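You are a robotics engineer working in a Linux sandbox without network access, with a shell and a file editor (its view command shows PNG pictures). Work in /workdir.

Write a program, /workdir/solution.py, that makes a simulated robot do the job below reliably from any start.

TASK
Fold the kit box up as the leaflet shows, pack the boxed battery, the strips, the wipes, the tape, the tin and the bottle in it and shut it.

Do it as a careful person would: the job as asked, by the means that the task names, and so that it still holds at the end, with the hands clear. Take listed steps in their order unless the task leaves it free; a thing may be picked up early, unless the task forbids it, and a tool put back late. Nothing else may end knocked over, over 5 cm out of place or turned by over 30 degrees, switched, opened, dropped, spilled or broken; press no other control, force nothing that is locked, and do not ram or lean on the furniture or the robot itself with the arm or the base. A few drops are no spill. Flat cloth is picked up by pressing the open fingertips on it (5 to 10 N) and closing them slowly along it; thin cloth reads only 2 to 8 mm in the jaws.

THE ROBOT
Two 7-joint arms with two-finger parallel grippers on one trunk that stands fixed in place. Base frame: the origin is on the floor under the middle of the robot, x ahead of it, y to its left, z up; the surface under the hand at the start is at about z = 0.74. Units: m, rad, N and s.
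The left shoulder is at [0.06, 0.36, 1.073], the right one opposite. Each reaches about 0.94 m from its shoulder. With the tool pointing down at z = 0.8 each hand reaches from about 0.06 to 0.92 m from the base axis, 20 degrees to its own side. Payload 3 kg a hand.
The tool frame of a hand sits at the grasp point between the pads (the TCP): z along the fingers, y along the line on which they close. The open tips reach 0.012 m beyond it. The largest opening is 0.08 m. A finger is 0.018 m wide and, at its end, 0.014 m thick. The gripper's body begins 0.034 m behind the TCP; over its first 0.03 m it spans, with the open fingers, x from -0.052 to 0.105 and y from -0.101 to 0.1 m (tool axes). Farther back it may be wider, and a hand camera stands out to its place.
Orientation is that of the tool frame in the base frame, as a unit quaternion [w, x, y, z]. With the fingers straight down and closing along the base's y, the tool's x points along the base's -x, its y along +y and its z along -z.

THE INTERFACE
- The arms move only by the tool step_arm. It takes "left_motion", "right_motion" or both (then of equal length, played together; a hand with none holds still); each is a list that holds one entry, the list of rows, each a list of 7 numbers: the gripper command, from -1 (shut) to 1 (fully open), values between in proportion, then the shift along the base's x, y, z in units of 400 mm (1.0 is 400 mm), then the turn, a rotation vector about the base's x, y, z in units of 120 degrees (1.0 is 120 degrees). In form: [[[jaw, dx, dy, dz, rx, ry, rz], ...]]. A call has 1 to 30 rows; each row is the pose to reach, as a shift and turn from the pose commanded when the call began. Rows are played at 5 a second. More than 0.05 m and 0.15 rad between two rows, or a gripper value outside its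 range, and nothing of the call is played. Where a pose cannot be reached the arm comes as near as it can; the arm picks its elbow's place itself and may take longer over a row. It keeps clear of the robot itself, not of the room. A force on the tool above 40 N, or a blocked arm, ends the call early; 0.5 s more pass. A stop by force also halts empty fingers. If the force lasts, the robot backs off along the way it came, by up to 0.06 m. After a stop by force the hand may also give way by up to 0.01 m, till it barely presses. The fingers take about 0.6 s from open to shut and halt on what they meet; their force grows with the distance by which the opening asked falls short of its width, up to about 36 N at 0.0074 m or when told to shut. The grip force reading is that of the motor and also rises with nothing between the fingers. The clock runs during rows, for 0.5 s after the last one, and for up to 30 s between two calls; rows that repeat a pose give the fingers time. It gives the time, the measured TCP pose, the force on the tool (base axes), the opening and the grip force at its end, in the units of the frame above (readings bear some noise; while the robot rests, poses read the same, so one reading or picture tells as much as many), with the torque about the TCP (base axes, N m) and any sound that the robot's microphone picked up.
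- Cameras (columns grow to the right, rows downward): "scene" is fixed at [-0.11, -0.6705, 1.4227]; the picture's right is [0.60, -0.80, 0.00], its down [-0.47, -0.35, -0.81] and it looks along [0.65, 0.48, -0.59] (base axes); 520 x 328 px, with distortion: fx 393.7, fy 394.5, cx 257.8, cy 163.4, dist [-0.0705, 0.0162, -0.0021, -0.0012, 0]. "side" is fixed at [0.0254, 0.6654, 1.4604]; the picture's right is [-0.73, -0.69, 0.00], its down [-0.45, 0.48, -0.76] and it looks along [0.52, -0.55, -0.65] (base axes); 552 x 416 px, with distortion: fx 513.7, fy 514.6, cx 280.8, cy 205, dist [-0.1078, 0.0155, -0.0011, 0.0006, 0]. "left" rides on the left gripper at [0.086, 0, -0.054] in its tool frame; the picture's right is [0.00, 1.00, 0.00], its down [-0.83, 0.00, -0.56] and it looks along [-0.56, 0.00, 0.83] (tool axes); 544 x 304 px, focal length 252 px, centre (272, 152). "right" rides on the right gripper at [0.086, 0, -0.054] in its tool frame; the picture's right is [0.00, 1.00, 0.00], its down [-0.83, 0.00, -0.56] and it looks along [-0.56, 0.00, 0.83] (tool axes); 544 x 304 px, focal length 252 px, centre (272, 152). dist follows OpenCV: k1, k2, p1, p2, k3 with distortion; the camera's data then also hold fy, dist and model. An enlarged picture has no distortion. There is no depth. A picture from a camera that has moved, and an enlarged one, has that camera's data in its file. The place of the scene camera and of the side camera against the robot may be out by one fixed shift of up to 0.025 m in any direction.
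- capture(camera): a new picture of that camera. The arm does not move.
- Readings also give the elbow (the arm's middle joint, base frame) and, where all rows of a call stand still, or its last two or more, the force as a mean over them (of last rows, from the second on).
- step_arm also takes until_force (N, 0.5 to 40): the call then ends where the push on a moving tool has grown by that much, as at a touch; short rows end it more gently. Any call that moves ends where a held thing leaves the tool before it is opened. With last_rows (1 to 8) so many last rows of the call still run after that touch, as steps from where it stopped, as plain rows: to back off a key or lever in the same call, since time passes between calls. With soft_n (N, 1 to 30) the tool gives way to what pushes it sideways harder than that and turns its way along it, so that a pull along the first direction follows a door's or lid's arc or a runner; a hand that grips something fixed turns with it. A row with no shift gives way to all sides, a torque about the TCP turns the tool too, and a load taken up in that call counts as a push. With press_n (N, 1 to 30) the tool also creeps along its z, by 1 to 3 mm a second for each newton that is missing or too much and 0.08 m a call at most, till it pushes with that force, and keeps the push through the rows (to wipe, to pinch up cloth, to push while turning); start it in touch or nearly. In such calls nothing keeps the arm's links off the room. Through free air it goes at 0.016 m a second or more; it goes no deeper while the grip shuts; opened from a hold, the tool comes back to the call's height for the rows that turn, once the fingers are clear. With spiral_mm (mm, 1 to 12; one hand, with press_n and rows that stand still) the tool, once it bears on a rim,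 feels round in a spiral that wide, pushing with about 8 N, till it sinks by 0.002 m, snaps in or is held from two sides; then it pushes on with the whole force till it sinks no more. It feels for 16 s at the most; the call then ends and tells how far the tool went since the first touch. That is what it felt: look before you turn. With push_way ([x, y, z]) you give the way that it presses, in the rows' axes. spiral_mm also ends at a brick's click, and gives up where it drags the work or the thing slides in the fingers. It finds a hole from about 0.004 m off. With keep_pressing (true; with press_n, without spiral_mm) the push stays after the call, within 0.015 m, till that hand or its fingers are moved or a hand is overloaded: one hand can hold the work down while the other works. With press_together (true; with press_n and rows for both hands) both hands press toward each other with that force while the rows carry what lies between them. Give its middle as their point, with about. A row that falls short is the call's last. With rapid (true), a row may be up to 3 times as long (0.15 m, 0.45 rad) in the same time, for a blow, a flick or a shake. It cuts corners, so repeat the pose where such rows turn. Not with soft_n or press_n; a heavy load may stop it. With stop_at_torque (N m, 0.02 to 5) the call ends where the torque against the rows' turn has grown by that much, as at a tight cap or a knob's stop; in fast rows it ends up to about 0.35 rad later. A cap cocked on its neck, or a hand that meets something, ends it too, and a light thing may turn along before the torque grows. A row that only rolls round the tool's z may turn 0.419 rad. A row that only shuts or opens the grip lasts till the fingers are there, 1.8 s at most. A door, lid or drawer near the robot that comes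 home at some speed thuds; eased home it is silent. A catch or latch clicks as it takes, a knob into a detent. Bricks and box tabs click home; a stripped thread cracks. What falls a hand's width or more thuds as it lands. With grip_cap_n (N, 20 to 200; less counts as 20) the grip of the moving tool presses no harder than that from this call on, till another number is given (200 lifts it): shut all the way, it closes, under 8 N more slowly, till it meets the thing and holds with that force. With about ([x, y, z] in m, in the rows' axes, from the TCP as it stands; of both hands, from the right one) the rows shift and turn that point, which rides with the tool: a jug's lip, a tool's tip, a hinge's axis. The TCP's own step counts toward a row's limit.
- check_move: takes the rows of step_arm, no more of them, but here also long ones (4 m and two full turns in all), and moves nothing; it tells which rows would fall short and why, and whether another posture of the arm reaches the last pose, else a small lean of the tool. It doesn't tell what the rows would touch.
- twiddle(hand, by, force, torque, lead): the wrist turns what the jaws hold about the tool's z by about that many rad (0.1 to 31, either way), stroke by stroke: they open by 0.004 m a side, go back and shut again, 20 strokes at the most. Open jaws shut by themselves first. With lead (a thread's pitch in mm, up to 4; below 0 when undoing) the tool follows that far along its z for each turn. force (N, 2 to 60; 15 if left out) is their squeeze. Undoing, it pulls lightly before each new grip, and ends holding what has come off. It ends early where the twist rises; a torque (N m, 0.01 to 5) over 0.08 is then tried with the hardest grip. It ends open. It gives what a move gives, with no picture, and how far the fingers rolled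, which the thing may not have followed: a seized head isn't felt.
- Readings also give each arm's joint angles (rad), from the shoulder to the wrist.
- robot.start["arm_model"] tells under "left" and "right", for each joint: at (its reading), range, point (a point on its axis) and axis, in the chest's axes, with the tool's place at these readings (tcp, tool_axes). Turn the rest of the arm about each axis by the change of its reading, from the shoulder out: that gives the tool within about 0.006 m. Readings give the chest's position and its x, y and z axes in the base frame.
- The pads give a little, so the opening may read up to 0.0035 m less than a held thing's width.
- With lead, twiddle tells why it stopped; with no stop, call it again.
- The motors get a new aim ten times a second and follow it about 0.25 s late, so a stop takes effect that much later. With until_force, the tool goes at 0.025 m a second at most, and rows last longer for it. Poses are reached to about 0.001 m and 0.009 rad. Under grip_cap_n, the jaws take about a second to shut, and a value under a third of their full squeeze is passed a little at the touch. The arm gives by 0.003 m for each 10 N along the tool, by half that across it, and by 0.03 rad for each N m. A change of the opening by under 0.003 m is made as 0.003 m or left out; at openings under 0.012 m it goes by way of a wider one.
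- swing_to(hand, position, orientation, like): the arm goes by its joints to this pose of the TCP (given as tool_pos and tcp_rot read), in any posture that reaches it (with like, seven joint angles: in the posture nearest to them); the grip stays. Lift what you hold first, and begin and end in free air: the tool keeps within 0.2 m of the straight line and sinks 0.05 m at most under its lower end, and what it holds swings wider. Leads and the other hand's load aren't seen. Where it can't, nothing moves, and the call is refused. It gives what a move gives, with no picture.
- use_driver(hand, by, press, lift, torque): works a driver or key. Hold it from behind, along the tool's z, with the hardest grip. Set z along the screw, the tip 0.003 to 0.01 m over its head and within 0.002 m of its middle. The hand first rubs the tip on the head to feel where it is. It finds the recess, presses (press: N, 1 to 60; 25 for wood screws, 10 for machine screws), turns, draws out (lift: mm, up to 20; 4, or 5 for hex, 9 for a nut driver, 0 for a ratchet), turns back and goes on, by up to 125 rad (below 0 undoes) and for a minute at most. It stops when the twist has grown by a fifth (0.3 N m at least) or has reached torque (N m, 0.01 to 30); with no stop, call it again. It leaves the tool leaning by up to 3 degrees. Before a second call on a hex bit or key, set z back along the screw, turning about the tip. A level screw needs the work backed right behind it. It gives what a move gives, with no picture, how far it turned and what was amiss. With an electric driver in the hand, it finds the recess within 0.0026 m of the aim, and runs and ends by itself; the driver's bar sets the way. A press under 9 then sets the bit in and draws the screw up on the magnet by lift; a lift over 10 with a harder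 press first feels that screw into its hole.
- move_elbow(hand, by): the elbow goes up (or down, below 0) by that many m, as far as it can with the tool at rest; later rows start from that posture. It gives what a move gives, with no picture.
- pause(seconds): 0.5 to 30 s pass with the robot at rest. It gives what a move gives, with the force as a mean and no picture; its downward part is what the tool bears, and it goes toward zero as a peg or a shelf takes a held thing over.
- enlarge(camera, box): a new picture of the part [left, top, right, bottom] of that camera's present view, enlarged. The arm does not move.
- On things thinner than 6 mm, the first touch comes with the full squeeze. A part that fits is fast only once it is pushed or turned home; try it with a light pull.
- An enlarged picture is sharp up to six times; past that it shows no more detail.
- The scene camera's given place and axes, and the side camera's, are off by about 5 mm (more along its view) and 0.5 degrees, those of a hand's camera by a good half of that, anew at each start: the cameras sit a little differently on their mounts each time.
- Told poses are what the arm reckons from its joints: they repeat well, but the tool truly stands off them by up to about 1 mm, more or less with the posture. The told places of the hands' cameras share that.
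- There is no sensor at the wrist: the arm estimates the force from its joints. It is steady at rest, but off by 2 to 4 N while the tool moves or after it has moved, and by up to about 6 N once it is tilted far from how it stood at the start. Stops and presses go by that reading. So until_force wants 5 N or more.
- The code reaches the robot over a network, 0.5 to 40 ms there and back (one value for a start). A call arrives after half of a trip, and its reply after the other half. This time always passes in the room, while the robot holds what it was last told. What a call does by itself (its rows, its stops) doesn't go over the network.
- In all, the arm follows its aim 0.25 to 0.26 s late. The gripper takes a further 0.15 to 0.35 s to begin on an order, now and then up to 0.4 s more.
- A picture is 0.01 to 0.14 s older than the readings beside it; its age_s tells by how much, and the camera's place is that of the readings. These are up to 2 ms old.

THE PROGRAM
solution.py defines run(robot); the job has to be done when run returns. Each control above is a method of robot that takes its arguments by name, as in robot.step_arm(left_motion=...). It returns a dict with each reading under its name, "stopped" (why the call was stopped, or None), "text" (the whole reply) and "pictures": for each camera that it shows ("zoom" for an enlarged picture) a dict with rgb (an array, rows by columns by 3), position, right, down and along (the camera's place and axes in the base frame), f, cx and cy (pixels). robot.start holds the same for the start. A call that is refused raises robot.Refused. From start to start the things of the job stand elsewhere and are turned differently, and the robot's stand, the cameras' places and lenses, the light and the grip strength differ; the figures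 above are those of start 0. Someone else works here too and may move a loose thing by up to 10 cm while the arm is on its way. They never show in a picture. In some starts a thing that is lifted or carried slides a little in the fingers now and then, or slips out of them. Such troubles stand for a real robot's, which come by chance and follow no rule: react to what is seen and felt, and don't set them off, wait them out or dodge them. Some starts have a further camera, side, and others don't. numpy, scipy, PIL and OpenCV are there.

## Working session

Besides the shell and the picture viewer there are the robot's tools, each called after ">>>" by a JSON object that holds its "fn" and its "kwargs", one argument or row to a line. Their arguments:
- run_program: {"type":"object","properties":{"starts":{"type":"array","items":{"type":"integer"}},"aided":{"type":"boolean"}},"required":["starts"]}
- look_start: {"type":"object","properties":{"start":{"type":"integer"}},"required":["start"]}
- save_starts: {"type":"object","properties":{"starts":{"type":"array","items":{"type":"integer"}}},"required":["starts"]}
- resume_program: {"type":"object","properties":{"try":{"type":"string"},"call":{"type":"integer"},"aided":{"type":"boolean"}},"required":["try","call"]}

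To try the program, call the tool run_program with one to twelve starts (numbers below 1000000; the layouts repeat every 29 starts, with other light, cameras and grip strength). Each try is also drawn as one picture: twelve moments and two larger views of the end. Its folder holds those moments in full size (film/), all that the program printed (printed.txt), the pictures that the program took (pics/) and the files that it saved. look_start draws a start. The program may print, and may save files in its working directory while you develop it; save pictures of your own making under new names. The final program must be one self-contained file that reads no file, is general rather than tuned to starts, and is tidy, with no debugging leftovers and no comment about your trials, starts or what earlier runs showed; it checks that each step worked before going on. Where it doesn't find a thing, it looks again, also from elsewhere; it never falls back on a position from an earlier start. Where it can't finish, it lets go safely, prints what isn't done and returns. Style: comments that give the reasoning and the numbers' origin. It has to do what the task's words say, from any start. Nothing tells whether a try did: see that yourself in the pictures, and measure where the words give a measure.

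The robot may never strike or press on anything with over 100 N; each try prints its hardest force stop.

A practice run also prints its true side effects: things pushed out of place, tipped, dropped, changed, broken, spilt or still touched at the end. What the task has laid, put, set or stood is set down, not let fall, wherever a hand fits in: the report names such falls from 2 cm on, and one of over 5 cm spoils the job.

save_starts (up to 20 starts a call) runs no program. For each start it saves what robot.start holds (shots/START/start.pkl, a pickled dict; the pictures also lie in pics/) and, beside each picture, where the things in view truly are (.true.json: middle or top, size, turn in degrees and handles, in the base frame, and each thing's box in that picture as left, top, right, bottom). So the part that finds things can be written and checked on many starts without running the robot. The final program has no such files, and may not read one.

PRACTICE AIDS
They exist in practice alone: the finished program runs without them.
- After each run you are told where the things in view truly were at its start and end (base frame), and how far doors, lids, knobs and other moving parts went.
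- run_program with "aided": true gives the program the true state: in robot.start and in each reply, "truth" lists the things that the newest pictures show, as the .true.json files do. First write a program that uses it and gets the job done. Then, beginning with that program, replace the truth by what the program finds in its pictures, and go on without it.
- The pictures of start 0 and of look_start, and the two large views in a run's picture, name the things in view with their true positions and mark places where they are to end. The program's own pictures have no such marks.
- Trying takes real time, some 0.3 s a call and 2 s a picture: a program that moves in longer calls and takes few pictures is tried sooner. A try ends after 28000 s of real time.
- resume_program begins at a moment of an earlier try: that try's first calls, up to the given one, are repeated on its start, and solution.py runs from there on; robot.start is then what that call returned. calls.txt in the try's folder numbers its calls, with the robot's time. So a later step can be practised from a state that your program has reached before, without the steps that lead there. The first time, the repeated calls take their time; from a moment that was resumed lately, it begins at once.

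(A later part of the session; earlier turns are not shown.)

```bash
cd /workdir && sed -n 265,430p dev/job.py
```

```text
        arms.move(hand, at(p + o * 3, R, part), at(p, R, part), step=15, may_stop=True)
        if now < 50:
            arms.press(hand, [rise(p, a, now) for a in [now] * 5 + [*np.arange(now + 2, 61, 3)]], 10, way)
        show(self, '58', hand)  # DEV
        # Up to the vertical the edge rests on the finger's side; beyond it the finger's corner bears 12 mm from the edge.
        r = length - 12
        arc = [at(crease + o * (length * cos(a) + 1.5) + UP * (length * sin(a) - 11.5), R, part) for a in (68, 76, 84) if a > now - 4]
        over = [at(crease + o * (r * cos(a) + 1.5 * sin(a)) + UP * (1.5 + r * sin(a) - 1.5 * cos(a)),
                   attitude(camera, lean * min(1, (a - 92) / 40), out), part) for a in np.linspace(92, angle, int((angle - 92) / 8) + 1)]
        arms.move(hand, *arc, *over)
        show(self, 'folded', hand)  # DEV
        arms.pause(6)
        arms.move(hand, *over[-2::-2], at(crease + o * 20 + UP * r, R, part), free=True)
        self.folds[name] = 0.58 * angle

    def expect(self, name, least, most=180):
        self.inspect(*[{name: a} for a in (self.folds.get(name, 0), 45, 15, 0)])
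        if not least <= self.folds[name] <= most:
            raise Upset(f'the {name} stands at {self.folds[name]:.0f} degrees')

    def fold_side(self, name):
        """Beyond 140 degrees the ears would be bent back by the flat walls."""
        s = 1 if 'near' in name else -1
        # The near side is folded by the hand that it points to, so that the arms don't cross.
        t = -1 if s > 0 and (self.box.axes[1, 0] > 0) ^ (self.F == 'left') ^ (self.misses % 2 == 1) else 1
        hand, holder = (self.F, self.B)[::t]
        if self.folds.get(name, 0) < 72:
            R = attitude(0, 25, 155 * t) if s > 0 else attitude(0, 19, 90)
            self.hold_for(holder, -40 * s, 47 * t, R, 27, hand, (s * 166, -70 * t), attitude(0))
            self.fold_panel(name, hand, holder, (s * 106.5, 34 * t), np.array([0, -104 * t, 0]), 50, 0, 143, 15)
            self.expect(name, 72)

    def fold_ear(self, name):
        """Pinches an ear and turns it about its crease: a finger's push would bend the side instead."""
        su, sv = 1 if 'near' in name else -1, 1 if 'back' in name else -1
        arms, (hand, holder) = self.arms, (self.B, self.F)[::sv]
        tilt, start = turn([0, 1, 0], su * 4), self.folds.get(name, 0)

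        def grip(a, height=31):
            spin = tilt @ turn(UP, su * sv * a)
            return [su * 106.5, sv * 85.7, 1.5] + spin @ [0, sv * 38, height], spin @ R

        def sweep(angles):
            arms.move(hand, *[self.box.pose(*grip(a)) for a in angles])

        # Of the two ways to face the ear, the wrist has room for the whole turn in one.
        R = attitude(-90 * su * sv)
        if abs(wrist_roll(hand, self.box.pose(*grip(77)))) > 90:
            R = attitude(90 * su * sv)
        if arms.force(holder)[2] > 12 and self.tip(holder)[0][2] < 12:
            self.hover({hand: (*grip(start), 40)}, 75)
            self.check(hand)
        else:
            self.hold_for(holder, 0, -170 if sv > 0 else 215, attitude(0, 10, -90 * sv), 25, hand, *grip(start), 40)
        self.descend(hand, *grip(start))
        arms.move(hand, opening=0, grip_cap_n=20)
        show(self, 'pinched', hand)  # DEV
        if not 1.2 < arms.opening(hand) < 6:
            raise Upset(f'the {name} is not between the fingers')
        try:
            sweep(np.arange(start + 7, 154, 7.5).tolist() + [154])
        finally:
            spin = tilt.T @ self.box.unpose(arms.pose(hand))[1] @ R.T
            self.folds[name] = max(start, 0.58 * ((su * sv * bearing(spin[:, 0]) + 20) % 360 - 20))
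        arms.pause(6)
        pinched = arms.opening(hand) > 1.2
        sweep(np.linspace(154, 90, 9)[1:])
        arms.move(hand, opening=30)
        arms.move(hand, self.box.pose(*grip(90, 80)), free=True)
        show(self, 'ear released', hand)  # DEV
        if not pinched:
            self.folds[name] = start
            raise Upset(f'the {name} slipped from the fingers')

    def raise_front(self):
        """Front wall, wall top and inner wall lie as one chain. Lifted by its end and held, it stays 25 mm up."""
        arms, hand, R, part = self.arms, self.F, attitude(0), TIP - [0, 13, 0]
        self.hold_for(self.B, 0, 20, attitude(0, 10, 90), 25, hand, (0, -200), R)
        at = self.box.pose
        self.meet_edge(hand, self.B, np.array([0, -194.3, 0]), -90, R, part, 12)
        # A steady push would buckle the 105 mm chain. Bowed by 3 mm, it keeps up 10 N by its own spring.
        p = self.tip(hand, part)[0]
        arms.move(hand, *[at(p + [0, 105 - np.sqrt(105 ** 2 - h * h) + 3 * min(1, h / 40) ** 1.2, h], R, part)
                          for h in [1, 2, 3, 4, 6, 8, *range(10, 74, 3)]])
        show(self, 'lifted', hand)  # DEV
        arms.pause(3)
        p = self.tip(hand, part)[0]
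        arms.move(hand, at(p + [0, -4, 8], R, part), at([0, -235, p[2] + 8], R, part), step=20, free=True)

    def roll_front(self):
        """Pushes the front wall up, then the wall top and the inner wall over the ears and down into the tray."""
        arms, hand = self.arms, self.F
        rest = [self.folds[name] for name in ('front', 'top', 'inner')]
        start = sum(rest)

        def pushing(slope, inward=0):
            """The leading finger on the inner wall's outside, when that has turned by `slope` in all."""
            # The crease with the longest lever gives first: the front wall until the ears stop it, then the wall top.
            load = np.clip((slope - start) / 26, 0, 1)
            top, inner = rest[1] + 11 * load, rest[2] + np.interp(slope, (110, 150), (8, 14)) * load
            # Drawn back a little, the front wall lets the ears spring out from under the inner wall.
            front = min(slope - top - inner, np.interp(slope, (110, 150), (88, 85)))
            top = min(slope - front - inner, max(79, top))
            # The hand leans in, so that the finger keeps its lever when the inner wall comes down on the ears.
            r, lean = np.interp(slope, (98, 159), (38, 35)), np.interp(slope, (135, 173, 208, 222), (0, 25, 42, 45))
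            opening = np.interp(slope, (98, 125), (0, 50))
            p = on_chain(front, top, slope - front - top, r if slope > 90 else 48.3)
            if slope <= 90:
                p += [0, inward * np.interp(slope, (start + 15, max(start + 16, 80)), (1, 0)), -np.interp(slope, (30, 90), (14, 10.3))]
                p[2] = max(p[2], 2.5)
            return self.box.pose(p, attitude(0, lean, 90), TIP - [0, opening / 2 + 13, 0]) + (opening,)

        p, R = self.box.unpose(pushing(start)[:2])
        p += 12 * np.array([0, -sin(max(start, 90)), -cos(max(start, 90))])
        self.hold_for(self.B, 0, 260, attitude(0, 12, 90), 15, hand, p, R, pushing(start)[2])
        self.descend(hand, p, R)
        inward = 0
        if start < 60:
            # Friction has to carry the end until the push turns the wall by itself.
            arms.move(hand, pushing(start, -2), step=4)
            arms.press(hand, [arms.aim[hand]] * 5, 7, self.box.way([0, 1, 0]))
            inward = np.clip((arms.aim[hand][0] - pushing(start)[0]) @ self.box.axes[:, 1], -6, 8)
            show(self, f'engaged {inward:.1f}', hand)  # DEV
        slopes = [*np.arange(start, 90, 4), *np.arange(max(start, 94), 222, 4), 222]
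        for k in range(0, len(slopes), 8):  # DEV
            arms.move(hand, *[pushing(slope, inward) for slope in slopes[k:k + 8]], step=8, twist=3)  # DEV
            show(self, f'roll {slopes[k:k + 8][-1]:.0f}', hand)  # DEV
        #F arms.move(hand, *[pushing(slope, inward) for slope in slopes], step=8, twist=3)
        at = self.box.pose
        # The hand rights itself and closes, one finger inside the inner wall and one outside the front wall.
        arms.move(hand, *[at([0, inner, w], attitude(0, lean, 90), TIP - [0, (inner - outer) / 2, 0]) + (inner - outer,)
                          for inner, outer, w, lean in ((-64, -114, 37, 28), (-61, -106, 33, 12), (-60, -94, 29, 0),
                                                        (-61, -92, 22, 0), (-63, -91, 17, 0))], step=2.5, twist=2.5)
        show(self, 'rolled', hand)  # DEV

    def latch_front(self):
        """With both walls pinched, the palm presses the wall top down and rocks; eased, the two tabs click into their slots."""
        arms, at, hand, R, down = self.arms, self.box.pose, self.F, attitude(0), [0, 0, -1]
        self.lift(self.B)
        arms.move(hand, at([0, -81, 17], R) + (20,), step=4)
        for rock in (2, 2.5, 3, 3):
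            arms.move(hand, at([0, -85.7, 11], R), step=2, free=True, may_stop=True)
            arms.move(hand, *[at([0, -85.7, 11], R)] * 3, opening=8.3, grip_cap_n=200)
            show(self, 'squeezed', hand)  # DEV
            arms.move(hand, at([0, -85.7, -1], R), step=1.5, may_stop=True)
            show(self, 'down', hand)  # DEV
            arms.press(hand, [at([0, -85.7, -1], attitude(0, rock * a, 90)) for a in (1, 1, -1, -1) * 3 + (0, 0)], 30, down, may_stop=True)
            show(self, 'rocked', hand)  # DEV
            arms.press(hand, [arms.aim[hand]] * 8, 30, down, opening=12, may_stop=True)
            show(self, 'eased', hand)  # DEV
            if arms.clicks >= 2:
                break
        arms.move(hand, at([0, -85.7, 12], R), step=4, may_stop=True)
        arms.move(hand, opening=70)
        self.lift(hand)

    def fold_front(self):
        def chain():
            return [self.folds.get(name, 0) for name in ('front', 'top', 'inner')]

        if sum(chain()) < 235:
            self.arms.clicks = 0
            if on_chain(*chain(), 48.3)[2] < 13:
                self.raise_front()
                self.inspect(dict(front=9, top=8, inner=3), dict(front=0, top=0, inner=0))
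                if on_chain(*chain(), 48.3)[2] < 13:
```

```bash
cd /workdir && sed -n 430,598p dev/job.py
```

```text
                if on_chain(*chain(), 48.3)[2] < 13:
                    raise Upset('the front wall did not come up')
            self.roll_front()
            self.latch_front()
        elif self.arms.clicks < 2:
            self.hover({self.F: ((0, -81), attitude(0), 45)})
            self.descend(self.F, [0, -81, 17], attitude(0))
            self.latch_front()
        self.inspect(*GUESSES['front'])
        if self.arms.clicks < 2 or self.folds['front'] < 83:
            raise Upset('the tabs are not in their slots')
        self.folds.update(top=88, inner=91)

    def fold_flap(self):
        """The flap is left short of square, so that it bears on the inner wall: its friction keeps the lid shut."""
        if self.folds.get('flap', 0) < 70:
            self.hold_for(self.F, 0, 195, attitude(-90, 25, -90), 27, self.B, (0, 350), attitude(90))
            self.fold_panel('flap', self.B, self.F, (0, 307), np.zeros(3), 41, 90, 132)
            self.expect('flap', 70)

    def fold_wing(self, name):
        """The wings are left beyond square, so that they pass inside the side walls."""
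        if self.folds.get(name, 0) >= 89:
            return
        if 'near' in name:
            self.hold_for(self.F, -82, 224, attitude(-90, 22, -90), 27, self.B, (156, 248), attitude(90))
            self.fold_panel(name, self.B, self.F, (102, 248), np.array([0, 26, 0]), 41.5, 90, 165)
        else:
            # With the hands' bodies along v, they stay clear of the leaflet.
            self.hold_for(self.F, 78, 224, attitude(-90, 22, -90), 27, self.B, (-153, 276), attitude(0))
            self.fold_panel(name, self.B, self.F, (-102, 248), np.array([0, 26, 0]), 41.5, 0, 165, 20)
        self.expect(name, 89)

    def on_lid(self, back, lid, r, R, edge):
        """The finger's point `edge` on the lid's outside, r from its crease; the lid's end rests on its side while it is low."""
        def along(a):
            return np.array([0, cos(a), sin(a)])
        slope, low = back + lid, back + lid < 90
        p = [0, 89, 1.5] + 50 * along(back) + (168 if low else r) * along(slope) + 1.5 * along(slope - 90)
        return self.box.pose(p, R, TIP + edge - UP * 16 * low)

    def fold_back(self):
        """Raises the back wall against the ears. The lid's weight takes it down to about 30 degrees again."""
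        arms, F, B, flap = self.arms, self.F, self.B, self.folds['flap']

        def grip(a):
            return ([0, 89, 1.5] + turn([1, 0, 0], a) @ [0, 218 + 20 * cos(flap), 20 * sin(flap)],
                    turn([1, 0, 0], flap - 90 + min(a, 48)) @ attitude(0))

        def lifting(slope, lid=8):
            return self.on_lid(slope - lid, lid, 152, attitude(90, np.clip(60 - slope * 2 / 3, 0, 45), 90), [-9, 0, 0])

        # The empty tray would tip, so F holds it by the front wall.
        start = self.folds.get('back', 0) + self.folds.get('lid', 0)
        self.hover({F: ((0, -85.7), attitude(0), 40), B: (*grip(start), 40)})
        self.check()
        self.descend(F, [0, -85.7, 30], attitude(0))
        arms.move(F, opening=0, grip_cap_n=20)
        if start < 20:
            self.descend(B, *grip(start))
            arms.move(B, opening=0, grip_cap_n=20)
            show(self, 'pinched', B, F)  # DEV
            if arms.opening(B) < 1.2:
                raise Upset('the flap is not between the fingers')
            arms.move(B, *[self.box.pose(*grip(a)) for a in np.arange(start + 3, 58, 3)])
            arms.pause(3)
            arms.move(B, *[self.box.pose(*grip(a)) for a in range(54, 26, -3)])
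            arms.move(B, opening=50)
            p, R = self.tip(B)
            arms.move(B, self.box.pose(p - R[:, 2] * 45, R))
            show(self, 'clear', B)  # DEV
        p, R = self.box.unpose(lifting(25))
        self.hover({B: (p + [0, 35, 0], R, 0)}, 200)
        self.descend(B, p + [0, 35, 0], R)
        arms.move(B, *[lifting(slope) for slope in (25, 35, 45, 60, 75, 88)], lifting(102, 12), step=10)
        show(self, 'up', B)  # DEV
        arms.pause(2)
        arms.move(B, *[lifting(slope) for slope in (88, 75, 60, 48)], step=20)
        p, R = self.tip(B)
        arms.move(B, self.box.pose(p + [0, 40, 0], R))
        arms.move(F, opening=50)
        self.folds.update(back=30, lid=3)
        self.inspect(*[dict(back=a, lid=b) for a, b in ((30, 3), (45, 3), (15, 0), (0, 0))])
        if self.folds['back'] + self.folds['lid'] < 20:
            raise Upset('the back wall did not come up')

    # ------------------------------------------------------------ making room

    def make_room(self):
        """Slides the box to where the hands reach it and clear the leaflet; items that lie in the way go aside first."""
        to_fold = [name for name in STEPS if name not in self.done]
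        for _ in range(6):
            goal, blocked, cost = plan_place(self.box, self.folds, to_fold, self.leaflet, self.edge, self.loose(), 'near side' in self.done)
            if to_fold[0] == 'back':
                raised = {**self.folds, 'back': 33}
                blocked += [name for name, spot in self.loose().items() if self.choose_grasp(name, spot, raised).cost > 50]
            log('plan', goal.origin[:2].round(), round(goal.yaw), blocked, round(cost, 1))  # DEV
            if blocked:
                self.put_aside(blocked[0], goal)
            elif goal is not self.box:
                self.slide(goal)
            else:
                return
            self.inspect()

    def slide(self, goal):
        """Pressing on the blank doesn't drag it, so it is led by the near side wall."""
        arms, hand, R = self.arms, self.B, turn([0, 1, 0], 6) @ attitude(90)
        p = np.array([106.5 + 22 * sin(6), 50, 22])
        self.park(self.F)
        self.hover({hand: (p, R, 50)})
        self.check()
        self.descend(hand, p, R)
        arms.move(hand, opening=0, grip_cap_n=30)
        show(self, 'pinched', hand)  # DEV
        if not 1.2 < arms.opening(hand) < 12:
            raise Upset('the side wall is not between the fingers')
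        now = np.r_[self.box.origin[:2], goal.yaw + wrap(self.box.yaw - goal.yaw)]
        places = [Frame(*slide_way(now, np.r_[goal.origin[:2], goal.yaw], k), goal.mirror) for k in np.linspace(0, 1, 7)]
        try:
            arms.move(hand, *[place.pose(p + UP, R) for place in places], step=6, twist=2, carrying=True)
        finally:
            self.box = min(places, key=lambda place: np.linalg.norm(place.pose(p, R)[0] - arms.pose(hand)[0]))
        show(self, 'slid', hand)  # DEV
        arms.move(hand, opening=40)

    # ------------------------------------------------------------ carrying (base frame)

    def obstacles(self, but, folds=None):
        others = [item_points(name, spot) for name, spot in self.items.items() if name != but]
        return np.vstack([box_points(self.box, folds or self.folds), self.clutter, *others])

    def choose_grasp(self, name, spot, folds=None):
        """The plainest grip that the arm reaches and that keeps the hand off the box, the leaflet and the other things."""
        length, width, height, _ = ITEMS[name]
        p = spot.middle + UP * (GRIP_HEIGHT - height / 2)
        hand = min(HANDS, key=lambda h: np.linalg.norm(p[:2] - SHOULDERS[h]))
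        points = self.obstacles(name, folds)
        points = points[np.linalg.norm((points - p)[:, :2], axis=1) < 260]
        # A carton that is gripped askew turns into line as the fingers shut.
        sides = [(a, width, 0) for a in range(0, 360, 15) if name in ROUND]
        sides += [(spot.yaw + a + skew, width, skew) for a in (0, 180) for skew in (0, 16, -16) if name not in ROUND]
        sides += [(spot.yaw + a, length, 0) for a in (90, 270) if name in ('wipes', 'strips')]
        grasps = []
        for (camera, across, skew), lean, spare in itertools.product(sides, (0, 15, -15, 28, -28), (22, 10)):
            R, opening = attitude(camera, lean, camera), min(across + spare + abs(skew) / 2, 80)
            tcp = p + UP * 9 * abs(sin(lean)) - R @ TIP
            cost = abs(wrap(camera - 180)) / 120 + 3 * (lean != 0) + abs(lean) / 15 + 4 * (across != width) + 5 * (skew != 0) + (spare < 20)
            cost += 60 * (abs(wrist_roll(hand, (tcp, R))) > 160)
            reach, least = stretch(hand, (tcp, R))
            cost += 60 * (not least - 35 < reach < REACH + 5) + max(0, reach - REACH + 20, least - reach) / 4
            if cost < min((g.cost for g in grasps), default=np.inf):
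                blocks = hand_blocks(opening)
                gap = min(gap_to(points, (tcp, R), blocks[:4]) + 3, gap_to(points, (tcp, R), blocks[4:]) - 3,
                          self.leaflet.gap(hand_corners(tcp + R @ TIP, R)).min() - 5)
                grasps.append(Grasp(cost + 100 * (gap < 3) + max(0, 14 - gap) / 4, hand, R, across, opening, lean == 0 and across == width))
        return min(grasps, key=lambda g: g.cost)

    def travel(self, hand, p, R, opening=None):
        """Brings the fingertips to p, as low as is clear on the way: what slips then doesn't fall far."""
        name, (q, Q) = self.held.get(hand), self.arms.aim[hand]
        q, points = q + Q @ TIP, self.obstacles(name)
        blocks = np.vstack([hand_blocks(self.arms.jaw[hand] if name else 80), [(-55, 55, -36, 36, 22)][:bool(name)] or np.empty((0, 5))])
        for z in np.arange(p[2], TABLE + 320, 15):
            way = [(np.r_[q[:2], max(q[2], z)] - Q @ TIP, Q), (np.r_[p[:2], z] - R @ TIP, R)]
            rows = self.arms.route(hand, way, step=25, twist=12)[len(self.arms.route(hand, way[:1], step=25)):]
            if all(gap_to(points, row, blocks) > 6 and self.leaflet.gap(hand_corners(row[0] + row[1] @ TIP, row[1])).min() > 8 for row in rows[:-1]):
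                break
        way[1] += (self.arms.jaw[hand] if opening is None else opening,)
```

```bash
cd /workdir && cat dev/plan.py dev/dbg.py dev/x.py dev/mk.sh dev/lg.sh dev/mock.py
```

```text
def find_clutter(views, box, leaflet, edge, items):
    """Whatever else stands on the table, as columns of points: places where no picture shows the plain top."""
    xs, ys = np.arange(edge[0] + 30, 1000, 12.0), np.arange(-850, 750, 12.0)
    odd = seen = 0
    for view in views:
        free = view.plan(view.free, xs, ys, TABLE) > 0.99
        other = (np.ptp(view.rgb, axis=2) > 0.25 * view.light) | (abs(view.light - 1) > 0.35)
        odd, seen = odd + free * (view.plan(filled(other), xs, ys, TABLE) > 0.5), seen + free
    cells = block(xs, ys, (TABLE,))[((odd == seen) & (seen > 1)).ravel()]
    cells = cells[(leaflet.gap(cells) > 40) & (Floor({}).gap(box.local(cells)) > 25)]
    for name, spot in items.items():
        cells = cells[np.linalg.norm(cells - spot.middle, axis=1) > ITEMS[name][0] * 0.6 + 25]
    return np.vstack([cells + UP * w for w in (20, 70, 130)])


# ---------------------------------------------------------------- making room

# Where the finger comes down beside each panel's free edge (u range, v range).
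FINGER_ROOM = {'near side': ((156, 182), (-85, 85)), 'far side': ((-182, -156), (-85, 50)),
               'near wing': ((143, 176), (238, 286)), 'far wing': ((-169, -143), (192, 292)),
               'front': ((-16, 16), (-240, -194)), 'flap': ((-20, 20), (348, 378))}
# Where each step takes a hand (0: F, 1: B) farthest out and nearest to the leaflet: fingertips and camera's heading.
FAR_WORK = (('far side', 0, (-173, 35, 0), 0), ('far front ear', 0, (-108, -124, 20), -90), ('far back ear', 1, (-108, 124, 20), 90),
            ('near wing', 0, (-82, 140, 0), -90), ('far wing', 1, (-160, 276, 0), 0),
            ('lid', 0, (-60, 40, 10), -90), ('lid', 1, (-60, 40, 10), -90), ('lid', 1, (-40, -26, 10), 0))
# Where they come nearest to the shoulders.
NEAR_WORK = (('near front ear', 0, (108, -124, 0)), ('near wing', 1, (166, 274, 0)), ('lid', 1, (0, 300, 0)))
# With the fingers straight down at the table, the wrist gets about 805 mm from the shoulder's axis.
REACH = 785


class Floor:
    """The part of the table that the box covers with these folds, and that the fingers need at the panels to be folded."""

    def __init__(self, folds=None, to_fold=()):
        free, origin = np.ones((400, 500), np.uint8), Frame(0, 0, 0)
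        card = [] if folds is None else [origin.local(s) for s in solids(origin, folds)]
        for corners in card + [block(*FINGER_ROOM[n], (0,)) for n in to_fold if n in FINGER_ROOM]:
            cv2.fillConvexPoly(free, cv2.convexHull(np.int32(np.round(corners[:, 1::-1] / 2 + 200))), 0)
        self.map = np.minimum(cv2.distanceTransform(free, cv2.DIST_L2, 5), 500) * 2

    def gap(self, local):
        cell = np.clip(np.int32(np.round(local[..., :2] / 2 + 200)), 0, (399, 499))
        return self.map[cell[..., 0], cell[..., 1]]


def item_points(name, spot):
    """Points round the item's top."""
    points = np.vstack(footprints(name, spot.yaw))
    if name not in ROUND:
        points = np.vstack([points * (1 - k) + np.roll(points, shift, 0) * k for k in (0, 0.25, 0.5, 0.75) for shift in (1, 2)])
    return points + spot.middle + UP * ITEMS[name][2] / 2


def box_points(place, folds):
    frames = unfold(place, folds)
    points = [RIMS[name][0] @ R.T + t for name, (R, t) in frames.items()]
    return np.vstack(points + [block(range(-90, 91, 20), range(150, 300, 20), (0,)) @ frames['lid'][0].T + frames['lid'][1]])


def slide_way(start, goal, share):
    """Places (x, y, yaw) on the way from one to the other."""
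    return start + (goal - start) * share


def plan_place(box, folds, to_fold, leaflet, edge, items, may_move):
    """The best place to work on the box, and the items that lie in its way or in the fingers' there."""
    square = 0 if box.mirror else 180
    now = np.r_[box.origin[:2], square + wrap(box.yaw - square)]
    places = np.vstack([now, block(np.arange(380, 650, 8), np.arange(-168, 170, 12), square + np.arange(-12, 13, 3)) if may_move else now])
    side = np.array([-1.0 if box.mirror else 1.0, 1])

    def spin(points, yaws):
        c, s = cos(yaws)[:, None], sin(yaws)[:, None]
        return np.stack([c * points[..., 0] - s * points[..., 1], s * points[..., 0] + c * points[..., 1]], -1)

    def placed(local, where=places):
        local = np.array(local, float)
        flat = spin(local[:, :2] * side, where[:, 2]) + where[:, None, :2]
        return np.concatenate([flat, np.broadcast_to(TABLE + local[:, 2:], flat.shape[:2] + (1,))], -1)

    def on_table(local):
        points = placed(local)
        return (points[..., 0] - edge[0] - edge[1] * points[..., 1]).min(1)

    def short(value, needed, wanted):
        # The place that the box has is judged 6 mm more leniently, or it would be moved again and again.
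        return 100 * (value + 6 * (np.arange(len(value)) == 0) < needed) + np.maximum(wanted - value, 0) / 12

    work = [(HANDS[int(k != box.mirror)], p, camera) for name, k, p, camera in FAR_WORK if name in to_fold]
    cost = short(leaflet.gap(placed(np.vstack([hand_corners(p, attitude(camera)) for _, p, camera in work]))).min(1), 10, 25)
    cost += short(on_table([(106, -89, 0), (106, 89, 0), (70, 300, 0)]), 10, 30)
    for hand in HANDS:
        wrists = placed([p for mine, p, _ in work if mine == hand])[..., :2]
        cost += 1.5 * short(REACH - np.linalg.norm(wrists - SHOULDERS[hand], axis=2).max(1), 0, 60)
    for name, k, p in NEAR_WORK:
        reach = np.linalg.norm(placed([p])[:, 0, :2] - SHOULDERS[HANDS[int(k != box.mirror)]], axis=1)
        cost += 1.5 * short(reach, 266, 310) * (name in to_fold)
    # Turned the other way, the arms would meet at the far side.
    askew = (places[:, 2] - square) * side[0]
    cost += 100 * (abs(askew - 5) > 11.5) + (askew / 8) ** 2 + ((places[:, 1] * side[0] - 50) / 80) ** 2
    cost[0] -= 4 if 'far side' in to_fold else 10
    best = np.argsort(cost)[:1500]
    places, cost = places[best], cost[best]

    # Card that starts nearer than 8 mm to something must only not come any nearer.
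    body, room, shares = Floor(folds), Floor(None, to_fold if may_move else to_fold[:1]), np.linspace(0, 1, 9)
    outline = box.local(box_points(box, folds))[::6]
    gaps = np.array([leaflet.gap(placed(outline, slide_way(now, places, k))).min(1) for k in shares])
    cost += 20 * np.maximum(np.minimum(gaps[0] - 1, 8) - gaps, 0).max(0)
    blocked = {}
    for name, spot in items.items():
        def gap(floor, where):
            return floor.gap(spin(item_points(name, spot)[:, :2] - where[:, None, :2], -where[:, 2]) * side).min(1)
        gaps = np.array([gap(body, slide_way(now, places, k)) for k in shares])
        blocked[name] = (gaps.min(0) < np.clip(gaps[0] - 1, 1, 8)) & (best != 0) | (gap(room, places) < 4)
        cost += 5 * blocked[name]
    k = cost.argmin()
    return Frame(*places[k], box.mirror) if best[k] else box, [name for name in items if blocked[name][k]], cost[k]
import pickle, copy, time, traceback
from PIL import Image
def log(*a):
    with open('log.txt','a') as f: print(*a,file=f)
SH={'lid flap':'flap','right lid wing':'Rwing','left lid wing':'Lwing','lid':'lid','left front ear':'LFe','right front ear':'RFe','left back ear':'LBe','right back ear':'RBe','back wall':'back','left side':'Ls','right side':'Rs','front wall':'front','wall top':'top','inner wall':'inner'}
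def things(r):
    t=r.get('truth') or []
    return t['things'] if isinstance(t,dict) else t
def tr(r):
    o={}
    for x in things(r):
        n=x['name']
        if n=='kit box': o['box']=(x['centre'],x['yaw'],x['tilt'])
        elif 'now' in x and n.startswith('kit box'): o[SH[n[8:]]]=x['now']
    return o
def freeze(v):
    if isinstance(v,(Frame,Leaflet)): return ('@obj',type(v).__name__,copy.deepcopy(v.__dict__))
    if isinstance(v,Spot): return ('@spot',tuple(v))
    if isinstance(v,dict): return {k:freeze(x) for k,x in v.items()}
    return v if isinstance(v,np.ndarray) and v.size>100 else copy.deepcopy(v)
def thaw(v):
    if isinstance(v,tuple) and v and isinstance(v[0],str) and v[0]=='@obj':
        o=object.__new__(globals()[v[1]]); o.__dict__.update(v[2]); return o
    if isinstance(v,tuple) and v and isinstance(v[0],str) and v[0]=='@spot': return Spot(*v[1])
    if isinstance(v,dict): return {k:thaw(x) for k,x in v.items()}
    return copy.deepcopy(v)
class Spy:
    """counts calls, keeps the newest reply and the program state before each call"""
    def __init__(s,robot,n0=0,states=None):
        s._r=robot; s.n=n0; s.start=robot.start; s.Refused=robot.Refused; s.reply=robot.start; s.states=states or {}; s.job=None; s.known={}; s.pics=[]
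    def mark(s):
        if s.job is not None:
            a=s.job.arms
            s.states[s.n]=dict(arms=copy.deepcopy(dict(aim=a.aim,jaw=a.jaw,unsure=a.unsure,clicks=a.clicks,last={k:v for k,v in a.last.items() if k not in('pictures','arm_model','truth')})),job=freeze({k:v for k,v in s.job.__dict__.items() if k not in('arms','robot')}))
    def __getattr__(s,name):
        f=getattr(s._r,name)
        def call(**kw):
            s.mark(); r=f(**kw); s.n+=1; s.reply=r
            s.known.update({x['name']:dict(x,n=s.n) for x in things(r)})
            if r.get('stopped') and 'as much as was asked' not in r['stopped']: log(f'   #{s.n} STOP',r['stopped'][:160])
            for l in r.get('text','').split('\n'):
                if any(w in l.lower() for w in('sound','heard','short','click','thud','out of reach')): log(f'   #{s.n} {l[:220]}')
            return r
        return call
    def dump(s):
        s.mark(); pickle.dump(s.states,open('states.pkl','wb')); pickle.dump(s.pics,open('views.pkl','wb'))
def keep(job,picture,hand):
    spy=job.robot
    spy.pics.append(dict(n=spy.n,picture=dict(picture,rgb=np.array(picture['rgb'],np.uint8)),hand=hand,reading={k:v for k,v in job.arms.last.items() if k not in('pictures','arm_model','truth')},truth=things(spy.reply),mount=job.mounts[hand].copy(),folds=dict(job.folds),box=freeze(getattr(job,'box',None))))
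LAST={}
def show(job,tag,*hands):
    a=job.arms; spy=a.robot; t=tr(spy.reply); s=f"#{spy.n} {tag}: t={a.last['clock']:.0f} "
    for h in hands:
        p,R=job.box.unpose(a.pose(h)); F=job.box.axes.T@a.force(h)
        s+=f"{h[0]}({p[0]:.1f},{p[1]:.1f},{p[2]:.1f}) F({F[0]:.0f},{F[1]:.0f},{F[2]:.0f}) op{a.opening(h):.1f} "
    bx=t.pop('box',None)
    if bx:
        d=job.box.local(np.array(bx[0])*1000); e=wrap(bx[1]-job.box.yaw)
        if np.hypot(*d[:2])>1.5 or abs(e)>1 or bx[2]: s+=f"off({d[0]:.0f},{d[1]:.0f},{e:.0f}d,tilt{bx[2]}) "
    s+=' '.join(f'{k}={v:.0f}' for k,v in t.items() if abs(v-LAST.get(k,0))>1.5); LAST.update({k:v for k,v in t.items() if abs(v-LAST.get(k,0))>1.5})
    log(s)
def true_frame(r):
    """box pose from the truth, yaw refined with the pivots of parts hinged on the floor"""
    T={x['name']:x for x in things(r)}; b=T['kit box']; c=np.array(b['centre'][:2])*1000; yaw=b['yaw']
    P={'left side':(-106.5,0),'right side':(106.5,0),'front wall':(0,-89),'back wall':(0,89)}
    num=0; den=1/0.29**2
    for n,q in P.items():
        x=T.get('kit box '+n)
        if x:
            d=np.array(x['pivot'][:2])*1000-c; e=(np.degrees(np.arctan2(d[1],d[0])-np.arctan2(q[1],q[0]))-yaw+180)%360-180
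            w=(np.hypot(*q)*np.pi/180/0.41)**2; num+=w*e; den+=w
    yaw+=num/den
    return Frame(c[0],c[1],yaw,mirror=abs((yaw+180)%360-180)<90)
def true_folds(ts,mirror):
    o={}
    for x in ts:
        if 'now' in x and x['name'].startswith('kit box'):
            n=x['name'][8:].replace('lid ','').replace('wall top','top').replace(' wall','')
            o[n.replace('right','far' if mirror else 'near').replace('left','near' if mirror else 'far')]=x['now']
    return o
def seen(job,tag,fit,views):
    spy=job.robot; s=f"#{spy.n} {tag} share {fit.share:.2f} +-{fit.unsure:.1f} moved {np.round(job.box.local(fit.place.origin)[:2],1).tolist()},{wrap(fit.place.yaw-job.box.yaw):.1f}"
    ts=[x for x in spy.known.values() if x['n']>spy.n-len(views)]; tf=true_folds(ts,job.box.mirror)
    if any(x['name']=='kit box' for x in ts):
        T=true_frame({'truth':ts}); s+=f" err {np.round(T.local(fit.place.origin)[:2],1).tolist()},{wrap(fit.place.yaw-T.yaw):.1f}"
    if tag=='inspect': s+=' '+' '.join(f"{k}={v:.0f}"+(f"/{tf[k]:.0f}" if k in tf else '') for k,v in fit.folds.items() if abs(v-job.folds.get(k,0))>1.5 or abs(v-tf.get(k,v))>3)
    log(s)
def item_seen(job,name,spots,view):
    x=job.robot.known.get('boxed battery' if name=='battery' else name)
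    log('  seen',name,[(round(s.score,2),np.round(s.middle-np.array(x['centre'])*1000,1).tolist() if x else s.middle.round().tolist(),round(wrap(s.yaw-x['yaw'],180)) if x and name not in ROUND else 0) for s in spots],(job.box.local(np.array(x['centre'])*1000).round().tolist(),x['tilt']) if x else '')
def sheet(ims,name,cols=3):
    ims=list(ims)
    if not ims: return
    while len(ims)%cols and len(ims)>cols: ims.append(ims[0]*0)
    Image.fromarray(np.vstack([np.hstack(ims[i:i+cols]) for i in range(0,len(ims),cols)])).save(name)
def harness(robot,body,resume=None):
    n0,states=0,None
    if resume:
        states={k:v for k,v in pickle.load(open(f'/workdir/runs/{resume[0]}/states.pkl','rb')).items() if k<=resume[1]}; n0=resume[1]
    spy=Spy(robot,n0,states)
    if resume: spy.start={**states[n0]['arms']['last'],**robot.start}
    job=Job(spy)
    if resume:
        st=copy.deepcopy(states[n0]); a=job.arms; a.aim,a.jaw,a.unsure,a.clicks=[st['arms'][k] for k in('aim','jaw','unsure','clicks')]; job.__dict__.update(thaw(st['job']))
    spy.job=job
    try: body(job)
    except Exception: log(traceback.format_exc())
    finally: spy.dump()
def body(j):
    j.work()
def run(robot): harness(robot,body)
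#!/bin/bash
cd /workdir; cat dev/core.py dev/dbg.py dev/vision.py dev/things.py dev/plan.py dev/job.py dev/x.py > solution.py; python3 -c "exec(open('solution.py').read())"; python3 -m pyflakes solution.py 2>/dev/null | grep -i undefined; date +%T
#!/bin/bash
# lg.sh RUN START [from-pattern]
f=$(ls -d /workdir/runs/$1_start$2*|head -1)/log.txt
grep -v '^ *[~^]*$' $f | grep -v '^  File\|^    \|^Traceback' | { if [ -n "$3" ]; then sed -n "/$3/,\$p"; else cat; fi; } | grep -v '^survey\|^ *[0-9-].*])' | cut -c1-190
grep -A1 '^  File' $f | tail -5 | grep '^  File' | sed 's/.*line //' | tr '\n' ' '; echo
"""offline smoke test: kinematic robot, faked vision"""
import sys,os
os.chdir('/workdir/tmp')
src=open('/workdir/solution.py').read(); exec(compile(src,'solution.py','exec'))
LAY=pickle.load(open('/workdir/tmp/lay.pkl','rb'))
class Mock:
    class Refused(Exception): pass
    def __init__(s):
        s.P={'left':[np.array([651.,215,1034]),attitude(180),80.],'right':[np.array([489.,-343,1034]),attitude(180),80.]}; s.t=0; s.start=s.r(); s.worst=0
    def r(s,text=''):
        o=dict(clock=s.t,stopped=None,text=text,pictures={'left':0,'right':0})
        for h,(p,R,g) in s.P.items():
            q=Rotation.from_matrix(R).as_quat(); o.update({h+'_tool_pos':list(p/1000),h+'_tcp_rot':[q[3],*q[:3]],h+'_opening':g/1000,h+'_wrist_force':[0,0,25*(p[2]<762)],h+'_ft_torque':[0,0,0],h+'_joint angles':[0]*7})
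        return o
    def step_arm(s,**k):
        rec={}
        for h in HANDS:
            if h+'_motion' not in k: continue
            rec[h]=[]
            rows=np.array(k[h+'_motion'][0]); assert 1<=len(rows)<=30 and abs(rows).max()<=1,rows
            p0,R0,_=s.P[h]; pp,RR=p0,R0
            for row in rows:
                p,R=p0+row[1:4]*400,Rotation.from_rotvec(row[4:]*120*DEG).as_matrix()@R0
                if np.linalg.norm(p-pp)>50 or Rotation.from_matrix(R@RR.T).magnitude()>0.15+0.269*(abs(R[:,2]@RR[:,2])>0.99999): raise AssertionError(('row too long',np.linalg.norm(p-pp),Rotation.from_matrix(R@RR.T).magnitude()))
                pp,RR=p,R; rec[h].append((p,R))
                if 'until_force' in k and k['until_force']==7 and False: break
            g=(row[0]+1)*40
            if g<1 and 'grip_cap_n' in k:
                near=[n for n,sp in J.items.items() if np.linalg.norm(sp.middle-p)<25]
                g=ITEMS[near[0]][int(abs(wrap(bearing(R[:,0])-J.items[near[0]].yaw,180))<45)] if near else 2.6
            elif g<1 and s.P[h][2]>1 and J.held.get(h) or g<1 and 2<s.P[h][2]<3: g=s.P[h][2]
            s.P[h]=[p+UP*(2.9 if k.get('until_force')==7 else 0),R,g]; n=len(rows)
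        s.t+=0.5+0.2*n
        for i in range(n): TRACK.append((J.done[-1] if J.done else '',{h:rec[h][i] if h in rec else (s.P[h][0],s.P[h][1]) for h in HANDS}))
        return s.r('heard: click, click')
    def pause(s,seconds): s.t+=seconds; return s.r()
    def capture(s,camera): return s.r()
Job.view=lambda s,h:None
def fit_box(views,place,folds,slack,*a,**k): return Fit(place,dict(folds),1 if 0 not in [folds.get(n,1) for n in slack if slack[n]>5] else .9,0.3,{})
def seen(*a): pass
def item_seen(*a): pass
def find_clutter(*a): return np.empty((0,3))
def find_item(view,name,level,near=None,*a,**k): return [Spot(np.array(near),J.items[name].yaw,0.9)]
def log(*a):
    t=' '.join(map(str,a))
    if '!!!!' in t or 'Traceback' in t or '-v' in sys.argv and t[0]!='#': print(t)
for s in [int(a) for a in sys.argv[1:] if a[0]!='-']:
    o,yaw,c,a,edge,items=LAY[s]; f=c-heading(a)[:2]*96.5
    search_box=lambda *a:Frame(*o[:2],yaw)
    find_table_edge=lambda *_:edge
    find_leaflet=lambda *_:Leaflet(f-heading(a+90)[:2]*224,f+heading(a+90)[:2]*224,740)
    agree=lambda views,name,*_:J.items.get(name) or Spot(*items.get(name,(np.array([600.,450,749]),0,1)))
    TRACK=[]; R=Mock(); spy=Spy(R); J=Job(spy); t0=time.time()
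    J.work(); print(s,'done',len(J.done),'of',len(STEPS),'t=%.0f'%R.t,'calls',spy.n,'cpu %.0f'%(time.time()-t0))
    pickle.dump(TRACK,open(f'/workdir/tmp/track{s}.pkl','wb'))
```

```bash
cd /workdir && cat dev/vision.py
```

```text
# ---------------------------------------------------------------- the blank

def both_ways(half):
    """A panel that is symmetric about the v axis, from the corners on its +u side."""
    return half + [(-u, v) for u, v in half[::-1]]


def make_panels():
    """name: (parent, point on the crease, heading from the crease to the free edge, flat outline)."""
    panels = {
        'floor': (None, None, None, both_ways([(106.5, -89), (106.5, 89)])),
        'front': ('floor', (0, -89), -90, both_ways([(107, -139), (107, -89)])),
        'top': ('front', (0, -139), -90, both_ways([(103.3, -146), (103.3, -139)])),
        'inner': ('top', (0, -146), -90, both_ways([(41, -194.3), (43, -197.3), (73, -197.3), (75, -194.3), (101.3, -194.3), (103.3, -146)])),
        'back': ('floor', (0, 89), 90, both_ways([(106, 89), (106, 139)])),
        'lid': ('back', (0, 139), 90, both_ways([(102.7, 139), (102.7, 307)])),
        'flap': ('lid', (0, 307), 90, both_ways([(97.5, 307), (85.5, 348.2)]))}
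    for s, end in ((1, 'near'), (-1, 'far')):
        def side(*corners):
            return [(s * u, v) for u, v in corners[::s]]
        panels[end + ' side'] = ('floor', (s * 106.5, 0), 90 - s * 90,
                                 side((106.5, -85.7), (156.5, -85.7), (156.5, 85.7), (106.5, 85.7)))
        panels[end + ' front ear'] = (end + ' side', (0, -85.7), -90,
                                      side((109.5, -145.7), (144.5, -145.7), (154.5, -125.5), (154.5, -85.7), (109.5, -85.7)))
        panels[end + ' back ear'] = (end + ' side', (0, 85.7), 90,
                                     side((109.5, 85.7), (154.5, 85.7), (154.5, 123), (144.5, 143), (109.5, 143)))
        panels[end + ' wing'] = ('lid', (s * 102, 0), 90 - s * 90,
                                 side((102, 146), (111, 147), (121, 154), (136, 175.5), (143.8, 191.5), (143.8, 284.5), (102, 300)))
    return panels


PANELS = make_panels()


def rim_samples(outline, spacing=7.0):
    """Points along an anticlockwise outline (corners left out) and the outline's direction there."""
    points, ways = [], []
    for a, b in zip(np.array(outline, float), np.roll(outline, -1, 0)):
        length = np.linalg.norm(b - a)
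        n = max(1, int(length / spacing))
        points += [np.r_[a + (b - a) * (k + 0.5) / n, 0] for k in range(n)]
        ways += [np.r_[(b - a) / length, 0]] * n
    return np.array(points), np.array(ways)


RIMS = {name: rim_samples(panel[3]) for name, panel in PANELS.items()}
CORNERS = {name: np.array([(u, v, 0.0) for u, v in panel[3]]) for name, panel in PANELS.items()}


def unfold(place, folds):
    """Rotation and offset that take each flat panel's middle plane to the base frame."""
    frames = {}
    for name, (parent, crease, out, _) in PANELS.items():
        if parent is None:
            frames[name] = place.axes, place.point([0, 0, CARD / 2])
            continue
        R, t = frames[parent]
        fold, crease = turn(heading(out - 90), folds.get(name, 0)), np.r_[crease, 0.0]
        frames[name] = R @ fold, t + R @ (crease - fold @ crease)
    return frames


def solids(place, folds):
    """The corners of each panel's two faces, in the base frame."""
    return [np.vstack([CORNERS[name] + [0, 0, w] for w in (-CARD / 2, CARD / 2)]) @ R.T + t
            for name, (R, t) in unfold(place, folds).items()]


# ---------------------------------------------------------------- pictures

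class View:
    """One picture of a hand's camera, balanced so that the grey table reads 1 in each colour."""

    def __init__(self, picture, hand, mount, robot_parts):
        self.hand, self.f = hand, picture['f']
        self.middle = np.array([picture['cx'], picture['cy']]) - 0.5
        self.told = np.array(picture['position']) * 1000, np.column_stack([picture[k] for k in ('right', 'down', 'along')])
        self.mount(mount)
        self.colours = None
        rgb = cv2.GaussianBlur(np.array(picture['rgb'], np.float32), (0, 0), 0.7)
        self.free = self.cover(robot_parts, grow=4) == 0
        pixels, grey = rgb[::3, ::3][self.free[::3, ::3]], np.ones(3, np.float32)
        pixels = pixels[(pixels.mean(1) > 50) & (pixels.mean(1) < 175)]
        for spread in (0.25, 0.15):
            plain = pixels[np.ptp(pixels / grey, axis=1) < spread * (pixels / grey).mean(1)]
            grey = np.median(plain, 0) if len(plain) > 50 else np.float32([110, 110, 110])
        self.rgb = rgb / grey
        r, g, b = cv2.split(self.rgb)
        self.light = (r + g + b) / 3
        self.warmth = r - b
        self.green = (g - (r + b) / 2) / (self.light + 0.1)
        self.card = (self.warmth > 0.2 * (self.light + 0.1)) & (self.warmth < 0.8 * self.light) & (abs(self.green) < 0.12)

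    def mount(self, error):
        """Takes out the camera's error on its mount: a shift (mm) and a turn (degrees) in its own axes."""
        place, axes = self.told
        self.place, self.axes = place + axes @ error[:3], axes @ turn(error[3:], 1)

    def depth(self, points):
        return (points - self.place) @ self.axes[:, 2]

    def pixel(self, points):
        q = (points - self.place) @ self.axes
        return self.middle + self.f * q[..., :2] / np.maximum(q[..., 2:], 5)

    def ground(self, pixels, z):
        ray = np.concatenate([(pixels - self.middle) / self.f, np.ones(np.shape(pixels)[:-1] + (1,))], -1) @ self.axes.T
        return self.place + ray * (z - self.place[2]) / np.minimum(ray[..., 2:], -0.05)

    def cover(self, bodies, grow=0):
        """Where convex bodies (each given by its corners) lie in the picture."""
        mask = np.zeros((int(self.middle[1] * 2 + 1), int(self.middle[0] * 2 + 1)), np.uint8)
        for corners in bodies:
            d = self.depth(corners) - 15
            ahead, behind = corners[d > 0], corners[d <= 0]
            if len(ahead) and len(behind):
                share = (d[d > 0, None] / (d[d > 0, None] - d[None, d <= 0]))[..., None]
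                ahead = np.vstack([ahead, (ahead[:, None] * (1 - share) + behind[None] * share).reshape(-1, 3)])
            if len(ahead):
                cv2.fillConvexPoly(mask, cv2.convexHull(np.int32(self.pixel(ahead) * 8)), 1, shift=3)
        return cv2.dilate(mask, np.ones((2 * grow + 1,) * 2, np.uint8))

    @staticmethod
    def read(image, pixels):
        """The image's values at these pixels (rows by columns by 2), 0 outside it."""
        return cv2.remap(np.float32(image), np.float32(pixels), None, cv2.INTER_LINEAR)

    def plan(self, image, xs, ys, z):
        """The image as seen from above on the level z: rows along x, columns along y."""
        return self.read(image, self.pixel(np.stack([*np.meshgrid(xs, ys, indexing='ij'), np.full((len(xs), len(ys)), z)], -1)))


def outline_matches(view, place, folds, reach):
    """Pairs points of the box's outline with the card's edge in the picture, up to `reach` pixels off."""
    frames, names, local, points, ways, outward = unfold(place, folds), [], [], [], [], []
    for name, (R, t) in frames.items():
        rim, way = RIMS[name]
        out = np.cross(way, [0, 0, 1]) @ R.T
        sight = view.place - (rim @ R.T + t)
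        # The outline is that of the face turned to the camera. Cut edges are dark, unless they face up into the light.
        face = np.sign(sight @ R[:, 2]) * np.where((out[:, 2] > 0.5) & ((sight * out).sum(1) > 0), -1, 1)
        rim = rim + np.outer(face, [0, 0, CARD / 2])
        names += [name] * len(rim)
        local.append(rim), points.append(rim @ R.T + t), ways.append(way @ R.T), outward.append(out)
    names, local, points, ways, outward = np.array(names), *map(np.vstack, (local, points, ways, outward))
    at = view.pixel(points)
    normal = (view.pixel(points + ways) - at) @ [[0, -1], [1, 0]]
    normal *= np.sign(((view.pixel(points + outward) - at) * normal).sum(1, keepdims=True))
    normal /= np.linalg.norm(normal, axis=1, keepdims=True) + 1e-9
    steps = np.arange(-reach - 3, reach + 3.1, 0.5)
    lines = at[:, None] + steps[:, None] * normal[:, None]
    # Only edges against the table count: 4 to 9 mm farther out, the box must have ended.
    beyond = at[:, None] + (np.array([4.0, 6.5, 9])[:, None] * view.f / np.maximum(view.depth(points), 40)[:, None, None] + 1) * normal[:, None]
    free = view.read(view.free, lines) > 0.99
    seen = (view.read(view.cover(solids(place, folds)), beyond).max(1) == 0) & (view.depth(points) > 40)
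    seen &= free[:, abs(steps) <= 3].all(1)
    warmth, card = view.read(view.warmth, lines), view.read(view.card, lines) > 0.5
    drop = (warmth[:, :-4] - warmth[:, 4:])[:, 4:-4]
    valid = card[:, :-12] & ~card[:, 12:] & free[:, :-12] & free[:, 12:]
    steps = steps[6:-6]
    k = np.argmax(drop * valid * (1 - 0.5 * abs(steps) / reach), 1)
    rows = np.arange(len(k))
    found = seen & valid[rows, k] & (drop[rows, k] > 0.06)
    share = np.maximum(drop - 0.5 * drop[rows, k, None], 0) * (abs(steps - steps[k, None]) <= 2) + 1e-9
    edge = at + normal * ((share * steps).sum(1) / share.sum(1))[:, None]
    # The card is known to about 0.6 mm, which close by counts for more than the picture's one pixel.
    normal /= np.hypot(1, 0.6 * view.f / np.maximum(view.depth(points), 40))[:, None]
    return dict(names=names[found], local=local[found], edge=edge[found], normal=normal[found], seen=names[seen])


def misses(view, match, frames):
    """How far, in pixels, each matched point of the outline lies from its edge."""
    points = np.empty_like(match['local'])
    for name, (R, t) in frames.items():
        mine = match['names'] == name
        points[mine] = match['local'][mine] @ R.T + t
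    return ((view.pixel(points) - match['edge']) * match['normal']).sum(1)


def fit_box(views, place, folds, slack, mounts=None, reaches=(14, 8, 4, 3), off=40):
    """Fits the box's place, the folds named in `slack` (each with its spread in degrees) and, if given, the mounts."""
    loose, hands = list(slack), list(mounts or ())
    start = np.r_[place.origin[:2], place.yaw, [folds.get(name, 0) for name in loose], np.zeros(6 * len(hands))]
    spread = np.r_[off, off, off / 3, [slack[name] for name in loose], [2, 2, 3, 0.3, 0.3, 0.3] * len(hands)]

    def model(x):
        for k, hand in enumerate(hands):
            mounts[hand] = x[3 + len(loose) + 6 * k:][:6]
        for view in views if hands else ():
            view.mount(mounts[view.hand])
        return Frame(*x[:3], place.mirror), {**folds, **dict(zip(loose, x[3:]))}

    def residuals(x):
        frames = unfold(*model(x))
        return np.concatenate([misses(view, match, frames) for view, match in zip(views, matches)])

    x = start.copy()
    for reach in reaches:
        matches = [outline_matches(view, *model(x), reach) for view in views]
        r = residuals(x)
        J = np.column_stack([(residuals(x + 0.1 * e) - r) / 0.1 for e in np.eye(len(x))])
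        step = np.zeros(len(x))
        for scale in (reach, reach / 2, reach / 4, reach / 4):
            # Neighbouring points share their errors, so each counts as if it were 2 pixels unsure.
            weight = 0.25 / (1 + ((r + J @ step) / scale) ** 2) ** 2
            H = J.T * weight @ J + np.diag(spread ** -2)
            step = np.linalg.solve(H, (start - x) / spread ** 2 - J.T * weight @ r)
        x += step
    good = np.concatenate([match['names'] for match in matches])[abs(residuals(x)) < 1.5]
    seen, unsure = np.concatenate([match['seen'] for match in matches]), np.sqrt(np.diag(np.linalg.inv(H)))
    return Fit(*model(x), len(good) / max(len(seen), 30), max(*unsure[:2], 2 * unsure[2]), dict(zip(loose, unsure[3:])))


Fit = collections.namedtuple('Fit', 'place folds share unsure unsure_folds')


def search_box(views, place, folds, yaws):
    """The place, anywhere on the table, where the box's shape covers the most card and the least else."""
    cell, z = 8.0, place.origin[2]
    xs, ys, n = np.arange(-300, 1500, cell), np.arange(-1000, 1000, cell), 60
    plans = [view.plan(np.where(view.card, 1, -1) * view.free, xs, ys, z) for view in views]
    best = (-np.inf, place)
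    for yaw in yaws:
        bodies, score = solids(Frame(*place.origin[:2], yaw, place.mirror), folds), 0
        for view, plan in zip(views, plans):
            shape = np.zeros((2 * n + 1,) * 2, np.float32)
            for corners in bodies:
                shadow = view.place + (corners - view.place) * (view.place[2] - z) / np.maximum(view.place[2] - corners[:, 2:], 20)
                cv2.fillConvexPoly(shape, cv2.convexHull(np.int32(((shadow - place.origin)[:, 1::-1] / cell + n) * 8)), 1, shift=3)
            score = score + cv2.matchTemplate(plan, shape, cv2.TM_CCORR)
        i, j = np.unravel_index(score.argmax(), score.shape)
        best = max(best, (score[i, j], Frame(xs[i + n], ys[j + n], yaw, place.mirror)), key=lambda b: b[0])
    return best[1]
```

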